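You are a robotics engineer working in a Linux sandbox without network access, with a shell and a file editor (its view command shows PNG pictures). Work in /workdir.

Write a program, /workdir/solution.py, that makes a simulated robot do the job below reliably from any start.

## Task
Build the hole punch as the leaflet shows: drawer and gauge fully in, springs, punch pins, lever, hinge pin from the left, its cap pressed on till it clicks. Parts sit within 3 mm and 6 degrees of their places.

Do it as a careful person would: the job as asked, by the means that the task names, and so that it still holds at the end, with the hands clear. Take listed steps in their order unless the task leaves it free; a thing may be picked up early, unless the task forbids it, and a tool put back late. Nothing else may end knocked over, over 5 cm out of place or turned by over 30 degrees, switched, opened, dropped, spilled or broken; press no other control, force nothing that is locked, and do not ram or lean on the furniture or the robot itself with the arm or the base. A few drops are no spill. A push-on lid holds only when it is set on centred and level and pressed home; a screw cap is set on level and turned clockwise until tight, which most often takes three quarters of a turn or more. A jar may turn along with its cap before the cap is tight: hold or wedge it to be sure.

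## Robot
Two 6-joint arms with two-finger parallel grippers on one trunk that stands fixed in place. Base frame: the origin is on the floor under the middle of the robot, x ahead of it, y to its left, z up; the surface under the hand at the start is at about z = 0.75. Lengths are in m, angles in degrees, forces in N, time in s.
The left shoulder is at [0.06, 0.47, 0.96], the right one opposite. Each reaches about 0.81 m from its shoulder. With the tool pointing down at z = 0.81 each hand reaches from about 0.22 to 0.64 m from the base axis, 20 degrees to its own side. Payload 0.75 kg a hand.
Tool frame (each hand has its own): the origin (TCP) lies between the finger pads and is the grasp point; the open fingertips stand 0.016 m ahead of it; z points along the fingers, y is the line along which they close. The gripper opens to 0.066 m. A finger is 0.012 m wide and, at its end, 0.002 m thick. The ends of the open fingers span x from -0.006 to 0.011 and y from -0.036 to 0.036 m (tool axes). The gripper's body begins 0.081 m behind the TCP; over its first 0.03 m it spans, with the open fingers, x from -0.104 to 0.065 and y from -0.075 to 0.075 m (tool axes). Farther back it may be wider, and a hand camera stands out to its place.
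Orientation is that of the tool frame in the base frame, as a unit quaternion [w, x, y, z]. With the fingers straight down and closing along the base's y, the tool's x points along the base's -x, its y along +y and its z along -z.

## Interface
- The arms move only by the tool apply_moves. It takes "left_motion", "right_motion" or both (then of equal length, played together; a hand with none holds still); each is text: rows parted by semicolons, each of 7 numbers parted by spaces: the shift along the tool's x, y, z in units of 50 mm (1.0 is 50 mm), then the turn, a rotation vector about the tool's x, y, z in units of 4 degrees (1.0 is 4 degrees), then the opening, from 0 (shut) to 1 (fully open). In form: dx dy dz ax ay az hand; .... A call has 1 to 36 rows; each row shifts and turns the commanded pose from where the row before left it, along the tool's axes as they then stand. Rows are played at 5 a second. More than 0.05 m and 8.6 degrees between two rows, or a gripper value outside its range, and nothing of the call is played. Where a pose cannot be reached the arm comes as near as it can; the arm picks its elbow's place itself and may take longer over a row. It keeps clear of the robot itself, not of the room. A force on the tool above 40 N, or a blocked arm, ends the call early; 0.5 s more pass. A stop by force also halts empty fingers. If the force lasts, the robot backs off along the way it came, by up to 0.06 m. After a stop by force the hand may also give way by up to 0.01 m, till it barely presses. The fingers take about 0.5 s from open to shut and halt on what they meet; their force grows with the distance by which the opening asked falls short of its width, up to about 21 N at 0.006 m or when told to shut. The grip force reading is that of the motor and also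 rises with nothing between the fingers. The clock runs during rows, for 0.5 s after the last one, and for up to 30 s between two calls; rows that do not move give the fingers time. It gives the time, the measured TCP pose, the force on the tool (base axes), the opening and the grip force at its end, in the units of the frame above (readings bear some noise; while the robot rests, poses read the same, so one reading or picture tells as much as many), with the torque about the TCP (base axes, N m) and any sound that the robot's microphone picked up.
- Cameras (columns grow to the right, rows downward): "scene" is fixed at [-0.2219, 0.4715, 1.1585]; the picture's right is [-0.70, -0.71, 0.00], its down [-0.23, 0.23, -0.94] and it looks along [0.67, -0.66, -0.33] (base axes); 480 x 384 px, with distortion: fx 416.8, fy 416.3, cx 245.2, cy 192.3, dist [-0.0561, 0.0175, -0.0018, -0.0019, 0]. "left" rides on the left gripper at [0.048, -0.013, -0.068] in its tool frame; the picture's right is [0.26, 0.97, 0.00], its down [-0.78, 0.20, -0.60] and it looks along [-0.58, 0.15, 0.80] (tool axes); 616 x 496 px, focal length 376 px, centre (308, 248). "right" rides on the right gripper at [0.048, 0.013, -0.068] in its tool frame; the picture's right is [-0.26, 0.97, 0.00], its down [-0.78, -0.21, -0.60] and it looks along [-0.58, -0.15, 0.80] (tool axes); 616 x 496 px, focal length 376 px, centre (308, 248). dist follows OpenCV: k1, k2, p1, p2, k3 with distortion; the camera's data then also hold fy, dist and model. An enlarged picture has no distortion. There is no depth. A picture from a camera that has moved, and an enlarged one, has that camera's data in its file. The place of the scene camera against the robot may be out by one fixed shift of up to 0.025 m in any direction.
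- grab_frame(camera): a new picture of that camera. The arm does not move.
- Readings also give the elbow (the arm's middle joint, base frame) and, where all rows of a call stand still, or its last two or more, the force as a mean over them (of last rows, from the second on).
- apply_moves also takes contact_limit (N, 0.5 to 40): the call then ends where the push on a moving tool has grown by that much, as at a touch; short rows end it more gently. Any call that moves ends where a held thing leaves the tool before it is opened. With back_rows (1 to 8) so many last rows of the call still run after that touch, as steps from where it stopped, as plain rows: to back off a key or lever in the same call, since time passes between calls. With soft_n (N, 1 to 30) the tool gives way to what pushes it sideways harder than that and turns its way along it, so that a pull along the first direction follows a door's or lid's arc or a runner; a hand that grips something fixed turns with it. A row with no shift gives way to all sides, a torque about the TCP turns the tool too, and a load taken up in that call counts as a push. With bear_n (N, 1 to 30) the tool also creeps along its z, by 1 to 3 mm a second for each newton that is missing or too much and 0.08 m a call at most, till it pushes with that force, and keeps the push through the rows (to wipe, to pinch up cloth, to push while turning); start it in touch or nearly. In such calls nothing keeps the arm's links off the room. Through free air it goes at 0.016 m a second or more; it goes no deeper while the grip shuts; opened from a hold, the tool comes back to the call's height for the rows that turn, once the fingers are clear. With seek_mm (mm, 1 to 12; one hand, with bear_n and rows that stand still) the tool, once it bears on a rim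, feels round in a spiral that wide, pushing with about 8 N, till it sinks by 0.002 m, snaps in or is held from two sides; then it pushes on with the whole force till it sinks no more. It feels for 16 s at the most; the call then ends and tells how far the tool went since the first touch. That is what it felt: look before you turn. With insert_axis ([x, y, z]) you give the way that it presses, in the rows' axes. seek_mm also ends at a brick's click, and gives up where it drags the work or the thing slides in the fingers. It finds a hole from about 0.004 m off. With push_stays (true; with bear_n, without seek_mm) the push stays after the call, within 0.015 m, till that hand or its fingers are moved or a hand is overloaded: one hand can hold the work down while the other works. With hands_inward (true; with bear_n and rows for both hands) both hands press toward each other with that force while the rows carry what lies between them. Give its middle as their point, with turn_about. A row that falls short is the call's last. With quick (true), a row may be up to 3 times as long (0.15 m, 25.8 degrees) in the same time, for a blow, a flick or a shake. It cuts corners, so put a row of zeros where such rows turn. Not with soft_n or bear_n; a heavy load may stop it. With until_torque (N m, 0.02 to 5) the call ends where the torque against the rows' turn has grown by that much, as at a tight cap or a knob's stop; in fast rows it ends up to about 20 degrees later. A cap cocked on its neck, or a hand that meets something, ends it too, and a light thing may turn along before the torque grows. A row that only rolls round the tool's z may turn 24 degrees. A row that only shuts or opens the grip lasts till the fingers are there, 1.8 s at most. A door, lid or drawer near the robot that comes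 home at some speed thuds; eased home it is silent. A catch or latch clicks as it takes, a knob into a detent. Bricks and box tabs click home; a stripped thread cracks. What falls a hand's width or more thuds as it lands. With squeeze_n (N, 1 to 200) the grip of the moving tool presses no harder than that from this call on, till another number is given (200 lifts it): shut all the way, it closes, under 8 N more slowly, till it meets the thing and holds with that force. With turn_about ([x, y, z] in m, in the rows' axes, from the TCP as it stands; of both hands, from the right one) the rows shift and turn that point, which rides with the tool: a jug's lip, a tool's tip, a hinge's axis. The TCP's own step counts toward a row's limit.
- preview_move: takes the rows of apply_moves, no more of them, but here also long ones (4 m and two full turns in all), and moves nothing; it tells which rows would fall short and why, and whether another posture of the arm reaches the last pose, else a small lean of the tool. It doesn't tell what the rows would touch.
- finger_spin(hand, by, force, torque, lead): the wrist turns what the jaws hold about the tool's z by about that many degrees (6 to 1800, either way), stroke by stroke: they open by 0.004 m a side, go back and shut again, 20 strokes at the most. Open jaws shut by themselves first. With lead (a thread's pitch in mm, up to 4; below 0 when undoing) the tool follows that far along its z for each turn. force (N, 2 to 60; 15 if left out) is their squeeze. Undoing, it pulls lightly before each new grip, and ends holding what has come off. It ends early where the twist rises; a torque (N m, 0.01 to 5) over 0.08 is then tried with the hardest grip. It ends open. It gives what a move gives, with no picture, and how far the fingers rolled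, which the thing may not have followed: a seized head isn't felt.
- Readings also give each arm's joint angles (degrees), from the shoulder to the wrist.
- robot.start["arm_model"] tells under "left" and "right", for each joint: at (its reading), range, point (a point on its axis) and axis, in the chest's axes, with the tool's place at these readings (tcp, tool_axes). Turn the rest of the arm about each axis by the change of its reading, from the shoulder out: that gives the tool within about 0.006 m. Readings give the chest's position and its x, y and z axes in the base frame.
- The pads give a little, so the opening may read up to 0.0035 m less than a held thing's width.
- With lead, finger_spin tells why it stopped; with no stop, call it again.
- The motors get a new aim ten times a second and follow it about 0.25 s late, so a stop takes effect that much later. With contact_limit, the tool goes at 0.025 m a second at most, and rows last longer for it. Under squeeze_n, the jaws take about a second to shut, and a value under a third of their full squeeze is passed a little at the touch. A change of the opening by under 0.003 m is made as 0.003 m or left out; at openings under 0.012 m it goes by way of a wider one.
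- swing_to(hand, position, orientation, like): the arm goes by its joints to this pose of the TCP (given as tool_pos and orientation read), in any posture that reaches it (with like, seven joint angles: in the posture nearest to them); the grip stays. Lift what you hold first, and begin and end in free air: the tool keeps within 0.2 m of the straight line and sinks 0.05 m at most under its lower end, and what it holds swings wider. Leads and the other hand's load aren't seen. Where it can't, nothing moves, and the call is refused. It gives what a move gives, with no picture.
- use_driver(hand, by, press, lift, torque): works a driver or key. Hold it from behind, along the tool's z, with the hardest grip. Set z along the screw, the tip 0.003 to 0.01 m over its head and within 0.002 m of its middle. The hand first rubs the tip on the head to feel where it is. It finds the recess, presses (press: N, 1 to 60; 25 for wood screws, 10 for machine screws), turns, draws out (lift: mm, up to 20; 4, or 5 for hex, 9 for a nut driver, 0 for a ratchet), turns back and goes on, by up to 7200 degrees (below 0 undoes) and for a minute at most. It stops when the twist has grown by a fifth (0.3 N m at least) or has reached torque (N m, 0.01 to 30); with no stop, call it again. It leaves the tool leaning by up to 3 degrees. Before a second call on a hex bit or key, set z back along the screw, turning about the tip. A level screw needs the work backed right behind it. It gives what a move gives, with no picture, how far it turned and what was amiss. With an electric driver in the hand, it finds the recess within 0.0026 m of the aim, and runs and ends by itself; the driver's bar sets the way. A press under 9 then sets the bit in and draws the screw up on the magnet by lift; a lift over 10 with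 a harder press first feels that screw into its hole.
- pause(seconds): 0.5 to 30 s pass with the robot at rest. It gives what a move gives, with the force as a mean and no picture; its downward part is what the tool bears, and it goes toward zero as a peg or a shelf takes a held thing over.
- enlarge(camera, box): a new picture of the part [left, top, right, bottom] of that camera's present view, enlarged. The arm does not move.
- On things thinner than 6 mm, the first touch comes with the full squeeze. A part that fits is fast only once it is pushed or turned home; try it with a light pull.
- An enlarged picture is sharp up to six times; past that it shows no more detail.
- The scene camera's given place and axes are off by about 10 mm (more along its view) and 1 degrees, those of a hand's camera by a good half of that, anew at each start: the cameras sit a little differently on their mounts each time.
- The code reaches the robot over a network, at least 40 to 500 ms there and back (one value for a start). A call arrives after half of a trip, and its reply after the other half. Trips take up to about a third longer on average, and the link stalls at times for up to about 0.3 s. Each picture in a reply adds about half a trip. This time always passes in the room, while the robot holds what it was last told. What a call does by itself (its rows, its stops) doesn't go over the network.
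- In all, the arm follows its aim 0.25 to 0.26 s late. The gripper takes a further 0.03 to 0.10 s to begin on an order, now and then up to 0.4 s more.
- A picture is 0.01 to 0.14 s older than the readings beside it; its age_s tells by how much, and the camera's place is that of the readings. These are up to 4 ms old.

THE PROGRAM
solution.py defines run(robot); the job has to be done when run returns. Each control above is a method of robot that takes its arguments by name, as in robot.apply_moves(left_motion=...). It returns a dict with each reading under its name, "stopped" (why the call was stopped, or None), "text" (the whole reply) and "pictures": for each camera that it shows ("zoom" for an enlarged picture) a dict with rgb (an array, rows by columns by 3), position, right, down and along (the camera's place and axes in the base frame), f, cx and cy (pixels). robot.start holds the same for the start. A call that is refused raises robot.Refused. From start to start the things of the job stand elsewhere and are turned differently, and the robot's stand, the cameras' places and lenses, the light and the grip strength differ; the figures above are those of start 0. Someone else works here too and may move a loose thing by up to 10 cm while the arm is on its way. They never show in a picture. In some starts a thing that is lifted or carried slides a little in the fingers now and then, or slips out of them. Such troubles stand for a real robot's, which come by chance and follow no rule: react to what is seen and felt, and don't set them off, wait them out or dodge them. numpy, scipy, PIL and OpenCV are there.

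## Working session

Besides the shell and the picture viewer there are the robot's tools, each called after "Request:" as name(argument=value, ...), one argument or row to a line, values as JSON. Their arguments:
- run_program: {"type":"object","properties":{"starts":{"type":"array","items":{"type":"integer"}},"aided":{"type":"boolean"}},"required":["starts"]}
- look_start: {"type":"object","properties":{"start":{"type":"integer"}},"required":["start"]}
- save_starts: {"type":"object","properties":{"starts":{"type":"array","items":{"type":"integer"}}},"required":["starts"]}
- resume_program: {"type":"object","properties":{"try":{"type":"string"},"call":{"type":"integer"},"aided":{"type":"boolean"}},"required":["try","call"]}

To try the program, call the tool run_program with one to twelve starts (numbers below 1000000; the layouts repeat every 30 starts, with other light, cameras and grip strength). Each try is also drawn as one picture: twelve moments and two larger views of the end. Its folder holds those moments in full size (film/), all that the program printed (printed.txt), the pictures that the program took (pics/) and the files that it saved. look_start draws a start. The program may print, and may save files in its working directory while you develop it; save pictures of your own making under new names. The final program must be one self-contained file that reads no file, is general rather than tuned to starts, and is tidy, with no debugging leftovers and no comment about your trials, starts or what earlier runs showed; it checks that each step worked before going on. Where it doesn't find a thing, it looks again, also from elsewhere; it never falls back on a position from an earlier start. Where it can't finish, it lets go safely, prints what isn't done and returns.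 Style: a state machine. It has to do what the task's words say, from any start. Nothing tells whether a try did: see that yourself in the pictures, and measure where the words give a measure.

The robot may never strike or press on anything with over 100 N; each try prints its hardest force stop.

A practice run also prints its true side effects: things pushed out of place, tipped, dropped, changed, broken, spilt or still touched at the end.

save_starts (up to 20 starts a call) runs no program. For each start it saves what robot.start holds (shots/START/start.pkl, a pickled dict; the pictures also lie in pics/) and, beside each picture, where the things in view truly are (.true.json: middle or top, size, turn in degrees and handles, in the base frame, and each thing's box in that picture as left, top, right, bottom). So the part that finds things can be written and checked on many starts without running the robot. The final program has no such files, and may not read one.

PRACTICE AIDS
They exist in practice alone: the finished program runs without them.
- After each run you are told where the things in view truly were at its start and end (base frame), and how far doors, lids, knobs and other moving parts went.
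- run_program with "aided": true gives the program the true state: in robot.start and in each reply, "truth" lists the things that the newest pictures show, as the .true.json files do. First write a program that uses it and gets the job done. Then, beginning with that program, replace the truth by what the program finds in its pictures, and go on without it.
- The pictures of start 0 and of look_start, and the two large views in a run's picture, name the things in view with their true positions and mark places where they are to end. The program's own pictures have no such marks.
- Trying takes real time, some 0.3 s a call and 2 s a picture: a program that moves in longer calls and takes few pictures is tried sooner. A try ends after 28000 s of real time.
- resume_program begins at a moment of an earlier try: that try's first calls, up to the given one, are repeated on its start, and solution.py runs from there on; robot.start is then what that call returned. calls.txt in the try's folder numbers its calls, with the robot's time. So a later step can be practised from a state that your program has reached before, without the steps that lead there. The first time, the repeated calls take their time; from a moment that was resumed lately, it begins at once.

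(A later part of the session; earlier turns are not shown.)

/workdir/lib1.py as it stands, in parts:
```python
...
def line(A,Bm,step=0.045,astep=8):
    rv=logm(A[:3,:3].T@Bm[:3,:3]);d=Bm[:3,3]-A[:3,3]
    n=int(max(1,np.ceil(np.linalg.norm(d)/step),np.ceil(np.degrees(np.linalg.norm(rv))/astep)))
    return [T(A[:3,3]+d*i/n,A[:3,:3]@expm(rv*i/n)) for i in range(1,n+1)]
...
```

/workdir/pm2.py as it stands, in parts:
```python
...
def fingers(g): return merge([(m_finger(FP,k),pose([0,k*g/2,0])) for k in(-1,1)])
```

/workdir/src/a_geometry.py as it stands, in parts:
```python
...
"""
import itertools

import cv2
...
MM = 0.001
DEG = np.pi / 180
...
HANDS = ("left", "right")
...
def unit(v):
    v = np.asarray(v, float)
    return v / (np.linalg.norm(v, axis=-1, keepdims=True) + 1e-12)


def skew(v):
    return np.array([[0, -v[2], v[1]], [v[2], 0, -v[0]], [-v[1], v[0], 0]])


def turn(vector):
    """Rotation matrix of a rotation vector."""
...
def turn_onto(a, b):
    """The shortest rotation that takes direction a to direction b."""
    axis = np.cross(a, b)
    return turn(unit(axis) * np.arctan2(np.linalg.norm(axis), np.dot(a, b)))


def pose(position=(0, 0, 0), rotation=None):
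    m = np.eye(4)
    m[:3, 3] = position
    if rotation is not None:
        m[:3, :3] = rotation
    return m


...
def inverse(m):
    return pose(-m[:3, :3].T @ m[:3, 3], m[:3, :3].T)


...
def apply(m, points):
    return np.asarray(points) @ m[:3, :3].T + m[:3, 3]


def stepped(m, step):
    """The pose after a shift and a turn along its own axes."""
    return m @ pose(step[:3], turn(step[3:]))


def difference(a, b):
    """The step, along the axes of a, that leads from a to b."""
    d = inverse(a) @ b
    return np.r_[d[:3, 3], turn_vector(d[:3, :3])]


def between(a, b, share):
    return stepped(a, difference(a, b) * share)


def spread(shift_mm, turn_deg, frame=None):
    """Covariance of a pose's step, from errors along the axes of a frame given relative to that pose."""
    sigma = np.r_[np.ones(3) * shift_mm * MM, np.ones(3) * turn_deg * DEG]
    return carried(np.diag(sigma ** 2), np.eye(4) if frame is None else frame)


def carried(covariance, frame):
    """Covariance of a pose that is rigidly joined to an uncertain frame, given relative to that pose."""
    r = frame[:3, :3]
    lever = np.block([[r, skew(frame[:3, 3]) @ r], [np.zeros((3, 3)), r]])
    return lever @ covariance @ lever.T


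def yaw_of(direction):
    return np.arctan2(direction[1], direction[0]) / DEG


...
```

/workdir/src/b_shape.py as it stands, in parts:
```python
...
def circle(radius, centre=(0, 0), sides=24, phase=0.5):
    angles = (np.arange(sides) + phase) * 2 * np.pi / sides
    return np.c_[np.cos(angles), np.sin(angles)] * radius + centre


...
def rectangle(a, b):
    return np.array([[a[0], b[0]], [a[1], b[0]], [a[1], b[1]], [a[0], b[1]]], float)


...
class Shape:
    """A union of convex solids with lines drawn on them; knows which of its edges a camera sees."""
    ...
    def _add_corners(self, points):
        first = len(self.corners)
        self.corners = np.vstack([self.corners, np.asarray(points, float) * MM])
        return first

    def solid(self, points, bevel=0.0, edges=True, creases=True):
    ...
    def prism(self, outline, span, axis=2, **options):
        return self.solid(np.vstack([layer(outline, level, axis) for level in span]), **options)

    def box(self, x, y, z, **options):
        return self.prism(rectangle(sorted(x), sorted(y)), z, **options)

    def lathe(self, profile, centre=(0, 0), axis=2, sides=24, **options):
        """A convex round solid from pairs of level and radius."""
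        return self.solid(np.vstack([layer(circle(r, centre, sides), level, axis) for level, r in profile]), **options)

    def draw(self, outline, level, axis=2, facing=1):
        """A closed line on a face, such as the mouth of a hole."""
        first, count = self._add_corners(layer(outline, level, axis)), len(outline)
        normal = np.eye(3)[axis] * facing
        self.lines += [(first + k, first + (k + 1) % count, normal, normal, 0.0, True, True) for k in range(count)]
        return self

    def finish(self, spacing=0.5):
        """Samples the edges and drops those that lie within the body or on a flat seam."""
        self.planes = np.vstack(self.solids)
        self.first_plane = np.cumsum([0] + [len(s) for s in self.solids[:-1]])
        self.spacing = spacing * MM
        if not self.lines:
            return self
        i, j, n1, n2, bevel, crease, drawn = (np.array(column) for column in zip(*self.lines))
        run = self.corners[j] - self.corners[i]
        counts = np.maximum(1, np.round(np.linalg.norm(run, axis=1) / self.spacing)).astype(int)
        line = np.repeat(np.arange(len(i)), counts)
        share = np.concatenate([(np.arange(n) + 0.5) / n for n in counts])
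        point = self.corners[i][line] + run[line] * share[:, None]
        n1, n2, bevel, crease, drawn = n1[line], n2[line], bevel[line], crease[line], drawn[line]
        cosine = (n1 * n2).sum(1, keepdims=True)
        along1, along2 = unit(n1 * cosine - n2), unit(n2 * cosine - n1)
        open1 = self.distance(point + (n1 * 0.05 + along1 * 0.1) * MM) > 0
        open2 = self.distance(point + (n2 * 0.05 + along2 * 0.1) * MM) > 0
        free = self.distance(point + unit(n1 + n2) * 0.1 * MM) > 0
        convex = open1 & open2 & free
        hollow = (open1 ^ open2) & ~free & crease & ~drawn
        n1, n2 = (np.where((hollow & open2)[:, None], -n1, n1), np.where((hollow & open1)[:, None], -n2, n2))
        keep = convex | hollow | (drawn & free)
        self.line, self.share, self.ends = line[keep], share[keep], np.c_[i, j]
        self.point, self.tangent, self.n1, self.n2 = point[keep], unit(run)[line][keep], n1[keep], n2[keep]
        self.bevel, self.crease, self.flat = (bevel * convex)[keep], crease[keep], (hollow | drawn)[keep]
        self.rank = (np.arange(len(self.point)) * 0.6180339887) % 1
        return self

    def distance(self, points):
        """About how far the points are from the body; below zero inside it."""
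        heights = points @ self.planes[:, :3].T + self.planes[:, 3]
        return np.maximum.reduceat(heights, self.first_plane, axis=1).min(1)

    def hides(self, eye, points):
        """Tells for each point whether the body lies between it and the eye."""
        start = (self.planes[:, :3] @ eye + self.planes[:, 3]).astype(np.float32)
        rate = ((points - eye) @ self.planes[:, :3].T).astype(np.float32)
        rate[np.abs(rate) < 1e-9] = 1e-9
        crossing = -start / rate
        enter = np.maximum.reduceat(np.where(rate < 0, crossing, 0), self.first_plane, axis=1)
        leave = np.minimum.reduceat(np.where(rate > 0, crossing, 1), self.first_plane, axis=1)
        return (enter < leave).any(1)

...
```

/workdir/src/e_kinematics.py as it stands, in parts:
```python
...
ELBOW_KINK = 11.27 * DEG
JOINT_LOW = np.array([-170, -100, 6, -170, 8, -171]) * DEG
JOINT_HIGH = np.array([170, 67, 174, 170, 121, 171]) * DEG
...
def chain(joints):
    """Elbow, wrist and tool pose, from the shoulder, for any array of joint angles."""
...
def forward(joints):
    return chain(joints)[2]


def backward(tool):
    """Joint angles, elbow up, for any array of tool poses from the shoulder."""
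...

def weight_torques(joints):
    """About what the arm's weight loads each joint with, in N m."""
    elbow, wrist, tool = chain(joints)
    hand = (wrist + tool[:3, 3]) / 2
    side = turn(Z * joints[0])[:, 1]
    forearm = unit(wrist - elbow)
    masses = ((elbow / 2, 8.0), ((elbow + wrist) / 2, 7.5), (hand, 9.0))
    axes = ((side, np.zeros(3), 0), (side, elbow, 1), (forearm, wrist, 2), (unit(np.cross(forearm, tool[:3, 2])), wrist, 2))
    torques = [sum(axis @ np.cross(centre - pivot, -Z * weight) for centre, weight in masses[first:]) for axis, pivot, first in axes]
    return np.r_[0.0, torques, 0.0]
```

```bash
cd /workdir; python3 - <<'E'
import re
p='src/a_geometry.py';s=open(p).read()
s=s.replace('import itertools\n','import functools\nimport itertools\n')
s=s.replace('''def carried(covariance, frame):
    """Covariance of a pose that is rigidly joined to an uncertain frame, given relative to that pose."""
    r = frame[:3, :3]
    lever = np.block([[r, skew(frame[:3, 3]) @ r], [np.zeros((3, 3)), r]])
    return lever @ covariance @ lever.T
''','''def lever_of(frame):
    """Turns a small step along a frame's own axes into the same motion along the outer axes."""
    lever = np.zeros((6, 6))
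    lever[:3, :3] = lever[3:, 3:] = frame[:3, :3]
    lever[:3, 3:] = skew(frame[:3, 3]) @ frame[:3, :3]
    return lever
''')
s=s.replace('''    return carried(np.diag(sigma ** 2), np.eye(4) if frame is None else frame)
''','''    lever = np.eye(6) if frame is None else lever_of(frame)
    return lever @ np.diag(sigma ** 2) @ lever.T
''')
s=s.replace('''def difference(a, b):''','''def turned_about(m, point, rotation):
    return pose(point + rotation @ (m[:3, 3] - point), rotation @ m[:3, :3])


def difference(a, b):''')
s=s.replace('''def yaw_of(''','''def size_of(step):
    """Millimetres and degrees of a step."""
    return np.linalg.norm(step[:3]) / MM, np.linalg.norm(step[3:]) / DEG


def yaw_of(''')
open(p,'w').write(s)
p='src/b_shape.py';s=open(p).read()
s=s.replace('''    def finish(self, spacing=0.5):''','''    def add(self, other):
        first = self._add_corners(other.corners / MM)
        self.solids += other.solids
        self.lines += [(line[0] + first, line[1] + first) + line[2:] for line in other.lines]
        return self

    def finish(self, spacing=0.5):''')
s=s.replace('''        if not self.lines:
            return self
''','''        self.middle = (self.corners.min(0) + self.corners.max(0)) / 2
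        self.radius = np.linalg.norm(self.corners - self.middle, axis=1).max()
''')
s=s.replace('''        self.rank = (np.arange(len(self.point)) * 0.6180339887) % 1
''','''        self.rank = (np.arange(len(self.point)) * 0.6180339887) % 1
        self.feelers = point[np.unique(np.round(point / (4 * MM)), axis=0, return_index=True)[1]]
''')
s=s.replace('''    def hides(self, eye, points):
        """Tells for each point whether the body lies between it and the eye."""
        start = (self.planes[:, :3] @ eye + self.planes[:, 3]).astype(np.float32)''','''    def hides(self, eye, points, swell=0.0):
        """Tells for each point whether the body lies between it and the eye."""
        start = (self.planes[:, :3] @ eye + self.planes[:, 3] - swell).astype(np.float32)''')
s+='''
    def gap_to(self, other, relative, within=0.03):
        """The least distance to another shape, whose pose is given in this one's frame."""
        gap = within
        for a, b, m in ((self, other, relative), (other, self, inverse(relative))):
            if np.linalg.norm(apply(m, b.middle) - a.middle) < a.radius + b.radius + within:
                points = apply(m, b.feelers)
                points = points[((points > a.corners.min(0) - within) & (points < a.corners.max(0) + within)).all(1)]
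                if len(points):
                    gap = min(gap, a.distance(points).min())
        return gap
'''
open(p,'w').write(s)
p='src/e_kinematics.py';s=open(p).read()
s=s[:s.index('def weight_torques')]+'''def joint_twists(joints):
    """How each joint moves the tool, as columns of steps along the tool's axes."""
    nudged = forward(joints + np.vstack([np.zeros(6), np.eye(6) * 1e-6]))
    return np.array([difference(nudged[0], tool) for tool in nudged[1:]]).T / 1e-6


def joint_margin(joints):
    """Degrees left to the nearest joint limit."""
    return np.minimum(joints - JOINT_LOW, JOINT_HIGH - joints).min(-1) / DEG


def sag_and_friction(joints):
    """How far each joint's aim has to lead to bear the arm's weight, and to overcome its friction."""
    elbow, wrist, tool = chain(joints)
    upper, fore, hand = ((p[..., 0] * np.cos(joints[..., 0]) + p[..., 1] * np.sin(joints[..., 0]))
                         for p in (elbow, wrist, tool[..., :3, 3]))
    on_shoulder = 7.75 * upper + 8.25 * fore + 4.5 * hand
    on_elbow = on_shoulder - 20.5 * upper
    sag, friction = np.zeros(joints.shape), np.zeros(joints.shape) + [0.29, 0.15, 0.38, 0.15, 0.15, 0.27]
    sag[..., 1], sag[..., 2], sag[..., 4] = -0.13 - 0.133 * on_shoulder, -0.146 * on_elbow, -0.06
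    friction[..., 1] += 0.079 * on_shoulder
    return sag * DEG, friction * DEG


'''
s=s.replace('JOINT_LOW = np.array([-170, -100, 6, -170, 8, -171])','JOINT_LOW = np.array([-170, -100, 24, -170, 10, -171])')
open(p,'w').write(s)
E
cat > src/c_models.py <<'E'
# ---------------------------------------------------------------- the things of the job

def make_board():
    s = Shape().box((-120, 160), (-345, 345), (-12, 0), bevel=0.6)
    s.box((152, 160), (-345, 345), (0, 15.5), bevel=0.6)
    s.box((-75, 75), (-85, 85), (0, 0.6))
    s.box((101, 123), (-195, -105), (0, 17.7), bevel=0.6)
    s.box((108, 122), (-290, -266), (0, 6), bevel=0.6)
    s.box((1, 83), (253.5, 296.5), (0, 8), bevel=0.6)
    for y in (125, 175):
        s.draw(circle(3.6, (112, -y), 12), 17.7)
        s.lathe([(0, 3.5), (6, 3.5)], (105, y), sides=16)
    for y in (-303, -223):
        s.box((50, 70), (y - 4, y + 4), (0, 9.8), bevel=0.5)
        for x in (54, 63):
            s.box((x, x + 3), (y - 4, y + 4), (9.8, 12.8), bevel=0.5)
    return s.finish(1.0)


def make_base():
    s = Shape().box((-58, 58), (-61, 61), (1, 3.5), bevel=0.3).box((-58, 58), (-62, 62), (3.5, 20), bevel=1.5)
    for k in (-1, 1):
        s.box((3, 36), (k * 24, k * 46), (24, 41), bevel=0.8).box((25, 36), (k * 24, k * 46), (20, 25), bevel=0.8)
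        s.lathe([(41, 8.9), (44.7, 8.9)], (14, k * 35)).draw(circle(7.2, (14, k * 35)), 44.71)
        s.box((29, 58), (k * 52, k * 56), (20, 87), bevel=0.8).box((29, 58), (k * 45, k * 52), (61, 67), bevel=0.8)
        for x in ((29, 33.5), (54.5, 58)):
            s.box(x, (k * 45, k * 52), (67, 72.7), bevel=0.8)
        s.draw(circle(3.2, (44, 78), 16), k * 56, 1, k).draw(circle(3.2, (44, 78), 16), k * 52, 1, -k)
    s.draw(rectangle((-2, 30), (5, 16.2)), -62, 1, -1).draw(rectangle((-40, -28), (8.4, 16.2)), 62, 1, 1)
    return s.finish()


def make_drawer():
    s = Shape().box((0, 120), (-15.35, 15.35), (0, 10.5), bevel=0.8).draw(rectangle((2, 118), (-13.35, 13.35)), 10.5)
    return s.box((-2.5, 0), (-18, 18), (0, 15), bevel=0.8).box((-16.5, -2.5), (-7, 7), (0, 17.8), bevel=1.5).finish()


def make_gauge():
    return Shape().box((0, 100), (-5.65, 5.65), (0, 7.3), bevel=0.6).box((-12, 0), (-9.2, 9.2), (0, 22.7), bevel=1.5).finish()


def make_spring():
    return Shape().lathe([(0, 6.35), (17.4, 6.35)], bevel=0.7).draw(circle(4.7), 17.4).finish()


def make_pin():
    return Shape().lathe([(0, 7), (7, 7)]).lathe([(-34.5, 3), (0, 3)]).finish()


def make_lever():
    s = Shape().lathe([(-51.5, 6.8), (51.5, 6.8)], axis=1).box((-9.8, 9.8), (-51.5, 51.5), (-10.8, -5.3), bevel=0.6)
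    wings = [(x, k * y) for x, y in ((-9, 44.1), (-43, 44.1), (-53.6, 25.3)) for k in (-1, 1)]
    corner = circle(8.7, (-91, 16.6), 16, 0)[4:9]
    handle = np.vstack([corner, corner * [1, -1], [(-52, 25.3), (-52, -25.3)]])
    s.prism(wings, (-10.8, -7), bevel=0.6).prism(handle, (-10.8, -7), bevel=0.6)
    for k in (-1, 1):
        s.box((-91.5, -4), (k * 21, k * 24), (-7, 0), bevel=0.6).draw(circle(2.9, sides=16), k * 51.5, 1, k)
    return s.finish()


def make_hinge_pin():
    s = Shape().lathe([(-11.8, 5.4), (-11, 6.2), (0, 6.2)], axis=0)
    return s.lathe([(0, 2.5), (122, 2.5), (124.5, 1.2)], axis=0, creases=False).draw(circle(1.2, sides=8), 124.5, 0).finish()


def make_cap():
    return Shape().lathe([(-14.3, 6.2), (0, 6.2)], axis=0).draw(circle(3.2, sides=8), 0, 0).finish()


def make_leaflet():
    return Shape().prism([(172, -12), (385, 255), (400, 255), (400, -12)], (-260, 260), axis=1).finish(8)


@functools.lru_cache(maxsize=200)
def make_fingers(gap_mm, whole_hand=False):
    """The fingers in the tool's frame; the whole hand has the gripper's body and the camera as well."""
    s = Shape()
    for k in (-1, 1):
        def sides(z, thickest=16):
            return k * (gap_mm / 2 + 0.08 + 0.0974 * (16 - z)), k * (gap_mm / 2 + 1.8 + 0.4365 * (16 - min(z, thickest)))

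        s.solid([(x, y, z) for z in (16, -38) for x in (-0.9 - 0.357 * (16 - z), 9.1 + 0.193 * (16 - z)) for y in sides(z)])
        knee = [(19.5, -38), (12.5, -39)] + list(circle(8.5, (18, -48.84), 16)[[2, 1, 0, 15, 14, 13, 12]])
        s.solid([(x, y, z) for x, z in knee for y in (sides(z)[0], sides(-38)[1])], edges=whole_hand)
        s.box((-20, 20), (k * (gap_mm / 2 + 7), sides(-38)[1]), (-81, -38 if whole_hand else -57), edges=whole_hand)
    if whole_hand:
        s.box((-30, 45), (-75, 75), (-190, -81)).box((-104, 65), (-45, 45), (-150, -81)).box((32, 64), (-30, 30), (-81, -60))
    return s.finish(3 if whole_hand else 0.5)


BOARD, BASE, LEAFLET = make_board(), make_base(), make_leaflet()
TABLE = Shape().box((-400, 600), (-800, 800), (-40, -12)).finish(100)


class Grip:
    """A way to hold a part: the point between the fingertips, the closing line and the way of the fingers."""
    PINCH = np.array([4, 0, 12]) * MM

    def __init__(self, point, closing, approach, width, cost=0.0):
        self.point, self.closing, self.approach = np.array(point) * MM, unit(closing), unit(approach)
        self.width, self.cost = width * MM, cost

    def tool(self, lean):
        """The tool's pose in the part's frame, leaning toward its camera by so many degrees."""
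        axes = np.c_[np.cross(self.closing, self.approach), self.closing, self.approach] @ turn(Y * -lean * DEG)
        return pose(self.point - axes @ self.PINCH, axes)


class Kind:
    """A sort of part: its shape, the ways it can lie and the ways it can be held."""

    def __init__(self, shape, weight_centre, undersides, grips, axis=None):
        self.shape, self.grips, self.axis = shape, grips, axis
        self.centre = np.array(weight_centre) * MM
        self.rests = [self._resting(unit(down)) for down in undersides]

    def _resting(self, down):
        """The pose in which the part lies on that side, its weight's centre over the origin."""
        planes = ConvexHull(self.shape.corners).equations
        depth = -(planes[:, :3] @ self.centre + planes[:, 3])
        face = np.argmax(planes[:, :3] @ down / depth)
        normal = planes[face, :3]
        rotation = turn(X * np.pi) @ turn_onto(normal, Z) if normal[2] > 0.5 else turn_onto(normal, -Z)
        return pose(Z * depth[face] - rotation @ self.centre, rotation)
E
cat > src/f_belief.py <<'E'
# ---------------------------------------------------------------- what is known about all poses

class Belief:
    """A Kalman filter over a tree of poses. The root is the parts board, its origin under the punch."""

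    def __init__(self):
        self.local, self.parent, self.slot = {}, {}, {}
        self.offsets, self.readings = {}, {}
        self.covariance = np.zeros((0, 0))

    def put(self, name, parent, local, covariance):
        """Enters a pose, or starts it afresh."""
        if name not in self.slot:
            self.slot[name] = slice(len(self.covariance), len(self.covariance) + 6)
            self.covariance = np.pad(self.covariance, (0, 6))
        self.local[name], self.parent[name] = local, parent
        slot = self.slot[name]
        self.covariance[slot], self.covariance[:, slot] = 0, 0
        self.covariance[slot, slot] = covariance

    def put_arm(self, hand, shoulder, joints, mount):
        self.put(f"{hand} shoulder", "stand", shoulder, spread(4, 0.7))
        self.put(f"{hand} joints", f"{hand} shoulder", forward(joints), np.diag((np.array([2, 2, 2, 3, 3, 3]) * DEG) ** 2))
        self.put(hand, f"{hand} joints", np.eye(4), PLAY)
        self.put(f"{hand} camera", hand, mount, spread(3.5, 0.6))
        self.offsets[f"{hand} joints"], self.readings[f"{hand} joints"] = np.zeros(6), joints

    def read_joints(self, hand, joints):
        """Follows an arm. What the readings miss fades and grows anew as the joints travel."""
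        name, slot = f"{hand} joints", self.slot[hand]
        kept = np.exp(-np.linalg.norm(joints - self.readings[name]) / PLAY_SPAN)
        self.readings[name], self.local[name] = joints, forward(joints + self.offsets[name])
        self.local[hand] = between(np.eye(4), self.local[hand], kept)
        self.covariance[slot] *= kept
        self.covariance[:, slot] *= kept
        self.loosen(hand, PLAY * (1 - kept ** 2))

    def loosen(self, name, covariance):
        self.covariance[self.slot[name], self.slot[name]] += covariance

    def world(self, name):
        return np.eye(4) if name is None else self.world(self.parent[name]) @ self.local[name]

    def joints_for(self, hand, tool):
        """The joint readings at which the tool truly has this pose; takes arrays of poses too."""
        return backward(inverse(self.world(f"{hand} shoulder")) @ tool @ inverse(self.local[hand])) - self.offsets[f"{hand} joints"]

    def tool_at(self, hand, joints):
        return self.world(f"{hand} shoulder") @ forward(joints + self.offsets[f"{hand} joints"]) @ self.local[hand]

    def _sway(self, name, seen_from):
        """How a pose moves, along its own axes and against another one, with each unknown."""
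        sway, back = np.zeros((6, len(self.covariance))), inverse(self.world(name))
        for link, sign in ((name, 1), (seen_from, -1)):
            while link is not None:
                twists = joint_twists(self.readings[link] + self.offsets[link]) if link in self.offsets else np.eye(6)
                sway[:, self.slot[link]] += sign * lever_of(back @ self.world(link)) @ twists
                link = self.parent[link]
        return sway

    def doubt(self, name, seen_from=None):
        sway = self._sway(name, seen_from)
        return sway @ self.covariance @ sway.T

    def correct(self, name, seen_from, place, covariance, prior):
        """Takes in a pose and its covariance that were found, against another pose, from that prior."""
        sway, weight = self._sway(name, seen_from), np.linalg.inv(prior)
        gain = self.covariance @ sway.T @ weight
        relative = inverse(self.world(seen_from)) @ place
        slack = (np.eye(6) - sway @ gain) @ difference(self.world(name), place)
        for share in (0, 1, 1):
            step = gain @ (difference(self.world(name), self.world(seen_from) @ relative) - share * slack)
            for link, slot in self.slot.items():
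                if link in self.offsets:
                    self.offsets[link] = self.offsets[link] + step[slot]
                    self.local[link] = forward(self.readings[link] + self.offsets[link])
                else:
                    self.local[link] = stepped(self.local[link], step[slot])
        self.covariance -= gain @ (prior - covariance) @ gain.T
        self.covariance = (self.covariance + self.covariance.T) / 2

    def assume(self, name, seen_from, place, covariance):
        """Takes in what follows from a touch: the pose is there, within that covariance."""
        prior = self.doubt(name, seen_from) + spread(0.01, 0.01)
        trust = prior @ np.linalg.inv(prior + covariance)
        now = self.world(name)
        self.correct(name, seen_from, stepped(now, trust @ difference(now, place)), prior - trust @ prior, prior)

    def attach(self, name, parent):
        """From now on the pose rides with another one."""
        change, slot = np.eye(len(self.covariance)), self.slot[name]
        change[slot] = self._sway(name, parent)
        self.local[name], self.parent[name] = inverse(self.world(parent)) @ self.world(name), parent
        self.covariance = change @ self.covariance @ change.T


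PLAY, PLAY_SPAN = spread(0.9, 0.25), 30 * DEG


E
cat > src/g_arm.py <<'E'
# ---------------------------------------------------------------- moving the arms

FULL_GAP = 0.066
STIFFNESS = np.array([43, 265, 227, 10.4, 37, 10.4])
CREEP_SHARE = np.array([0.2, 0.19, 0.44, 0.3, 0.5, 0.15])


def pose_from(position, quaternion):
    return pose(position, Rotation.from_quat(np.roll(quaternion, -1)).as_matrix())


def camera_pose(picture):
    return pose(picture["position"], Rotation.from_matrix(np.c_[picture["right"], picture["down"], picture["along"]]).as_matrix())


class Arm:
    """One arm's readings, and the aim that its rows have built up."""

    def __init__(self, start, hand):
        self.hand = hand
        self.shoulder = pose(np.add(start["chest position"], start["arm_model"][hand]["point"][1]))
        self.read(start)
        self.aim, self.opening = self.joints, self.gap
        self.bias, self.drag = np.zeros(6), np.ones(6)
        self.mount = inverse(self.shoulder @ forward(self.joints)) @ camera_pose(start["pictures"][hand])

    def read(self, reply):
        tool = pose_from(reply[f"{self.hand}_tool_pos"], reply[f"{self.hand}_orientation"])
        self.joints = backward(inverse(self.shoulder) @ tool)
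        self.gap, self.force = reply[f"{self.hand}_finger_gap"], np.array(reply[f"{self.hand}_force"])

    def lead(self, joints):
        sag, friction = sag_and_friction(joints)
        return sag + self.bias, friction * self.drag

    def resting_aim(self, joints=None):
        joints = self.joints if joints is None else joints
        return joints + self.lead(joints)[0]

    def sliding_aims(self, path):
        """Aims that carry the joints along a path against weight and friction."""
        padded = np.vstack([self.joints, self.joints, path, path[-1]])
        way = np.tanh((padded[3:] - padded[:-3]) / (0.04 * DEG))
        sag, friction = self.lead(path)
        aims = path + sag + friction * way
        return np.vstack([aims, aims[-1], aims[-1], aims[-1]]), way[-1]

    def learn(self, target, way):
        """Adapts the lead to where a free move has ended."""
        short = np.clip(target - self.joints, -0.4 * DEG, 0.4 * DEG) * (np.abs(way) > 0.9)
        self.bias += 0.06 * short
        self.drag = np.clip(self.drag + 0.06 * short * way / self.lead(target)[1], 0.5, 1.8)

    def rows(self, aims, openings):
        rows = []
        for aim, opening in zip(aims, openings):
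            step = difference(forward(self.aim), forward(aim))
            numbers = np.r_[step[:3] / 0.05, step[3:] / (4 * DEG), np.clip(opening / FULL_GAP, 0, 1)]
            rows.append(" ".join(f"{number:.6f}" for number in numbers))
            self.aim, self.opening = aim, opening
        return ";".join(rows)


def timed(path, pace):
    """Spreads a path of joint angles over rows, easing in and out; pace is a share of the top speed."""
    tools = forward(path)
    steps = np.array([size_of(difference(a, b)) for a, b in zip(tools, tools[1:])])
    cost = np.maximum((steps / [42, 7]).max(1), np.abs(np.diff(path, axis=0)).max(1) / (9 * DEG)) / pace
    clock = np.r_[0, np.cumsum(cost + 1e-9)]
    count = int(np.ceil(clock[-1])) + 2
    speed = np.minimum(1, np.minimum(np.arange(count) + 1, count - np.arange(count)) / 3 + 0.17)
    times = np.cumsum(speed) / speed.sum() * clock[-1]
    return np.array([np.interp(times, clock, column) for column in path.T]).T


class Mover:
    """Sends rows to the robot and keeps the belief in step with the readings."""

    def __init__(self, robot, belief):
        self.robot, self.belief = robot, belief
        self.arms = {hand: Arm(robot.start, hand) for hand in HANDS}
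        self.heard = ""

    def take(self, reply):
        for hand, arm in self.arms.items():
            arm.read(reply)
            self.belief.read_joints(hand, arm.joints)
        self.heard += reply["text"]
        return reply

    def anchor(self, hand):
        """Sets the robot's aim outright to where the arm stands, so that the rows count from a known pose."""
        arm = self.arms[hand]
        arm.aim = arm.resting_aim()
        aim = arm.shoulder @ forward(arm.aim)
        try:
            self.take(self.robot.swing_to(hand=hand, position=aim[:3, 3].tolist(),
                                          orientation=np.roll(Rotation.from_matrix(aim[:3, :3]).as_quat(), 1).tolist()))
        except self.robot.Refused:
            pass

    def play(self, aims, openings=None):
        """Plays aims for one or both hands. Gives the reason if the robot stopped short."""
        count = max(len(a) for a in aims.values())
        for first in range(0, count, 36):
            index = np.arange(first, min(count, first + 36))
            motion = {}
            for hand, mine in aims.items():
                opening = np.atleast_1d((openings or {}).get(hand, self.arms[hand].opening))
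                motion[f"{hand}_motion"] = self.arms[hand].rows(np.take(mine, index, 0, mode="clip"), np.take(opening, index, mode="clip"))
            reply = self.take(self.robot.apply_moves(**motion))
            reason = reply["stopped"] or next((key for key in reply if "out of reach" in key), None)
            if reason:
                for hand in aims:
                    self.anchor(hand)
                return reason
        return None

    def follow(self, hand, path, pace=1.0, opening=None, free=True):
        """Moves along a path of joint angles and comes to rest at its end."""
        arm = self.arms[hand]
        path = timed(np.vstack([arm.joints, path]), pace)
        aims, way = arm.sliding_aims(path)
        reason = self.play({hand: np.vstack([aims, arm.resting_aim(path[-1])])}, None if opening is None else {hand: opening})
        if free and not reason:
            arm.learn(path[-1], way)
        return reason

    def line_to(self, hand, tool, start=None):
        """Joint angles along the straight way to a pose of the tool."""
        start = self.belief.world(hand) if start is None else start
        step = difference(start, tool)
        count = int(max(size_of(step)) / 10) + 1
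        return self.belief.joints_for(hand, np.array([stepped(start, step * (k + 1) / count) for k in range(count)]))

    def glide(self, hand, tool, pace=0.3, opening=None, free=True):
        return self.follow(hand, self.line_to(hand, tool), pace, opening, free)

    def creep(self, hand, tool, point):
        """A small correction under the joints' friction, which lets them give slowly and without a jerk."""
        arm = self.arms[hand]
        at_point = lever_of(pose(-point)) / np.r_[[0.3 * MM] * 3, [0.3 * DEG] * 3][:, None]
        twists = at_point @ joint_twists(arm.joints)
        sag, friction = arm.lead(arm.joints)
        most = friction * CREEP_SHARE
        effort = np.diag((np.array([0.4, 0.4, 0.4, 0.8, 0.8, 0.5]) / most) ** 2)
        step = np.linalg.solve(twists.T @ twists + effort, twists.T @ at_point @ difference(self.belief.world(hand), tool))
        push = step / most / max(1, np.abs(step / most).max() / 0.9)
        return self.play({hand: [arm.joints + sag + push * friction] * 30 + [arm.joints + sag + push * most]})

    def settle(self, hand, tool, within=0.5, point=Grip.PINCH, tries=6):
        """Brings a point of the tool to its place within so many millimetres, as far as the readings tell."""
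        for _ in range(tries):
            shift, angle = size_of(difference(self.belief.world(hand) @ pose(point), tool @ pose(point)))
            if shift < within and angle < 0.4 + within / 3:
                return True
            if (self.glide(hand, tool) if shift > 1.7 or angle > 0.7 else self.creep(hand, tool, point)):
                return False
        return False

    def set_opening(self, hand, opening, rows=1):
        """Opens or shuts the fingers, over several rows for a gentle touch."""
        arm = self.arms[hand]
        openings = np.linspace(min(arm.opening, arm.gap + 0.006), opening, rows + 1)[1:]
        return self.play({hand: [arm.aim] * (rows + 4)}, {hand: openings})


E
python3 - <<'E'
from dev import *
import time
q=np.array([[-0.8,0.3,1.4,0.1,1.2,0.3],[-0.8,0.6,0.9,0.1,1.2,0.3],[-0.3,-0.1,1.9,0.5,1.0,0.3]])
print(sag_and_friction(q)[0]/DEG,sag_and_friction(q)[1]/DEG)
for s in(BOARD,BASE,make_lever(),make_fingers(30.),make_fingers(30,True)): print(len(s.point),len(s.feelers),len(s.planes))
t=time.time();make_fingers(31.);print(time.time()-t)
t=time.time();print(BASE.gap_to(make_fingers(30,True),pose([0.014,0.035,0.07],np.diag([-1.,1,-1]))),time.time()-t)
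E
```

```text
[[ 0.    -1.061 -0.585  0.    -0.06   0.   ]
 [ 0.    -1.285 -0.613  0.    -0.06   0.   ]
 [ 0.    -0.749 -0.591  0.    -0.06   0.   ]] [[0.29  0.703 0.38  0.15  0.15  0.27 ]
 [0.29  0.836 0.38  0.15  0.15  0.27 ]
 [0.29  0.518 0.38  0.15  0.15  0.27 ]]
8668 2111 108
8044 997 136
7178 835 66
1422 212 44
1424 1165 62
0.003972291946411133
0.002183998298911212 0.0005602836608886719
```

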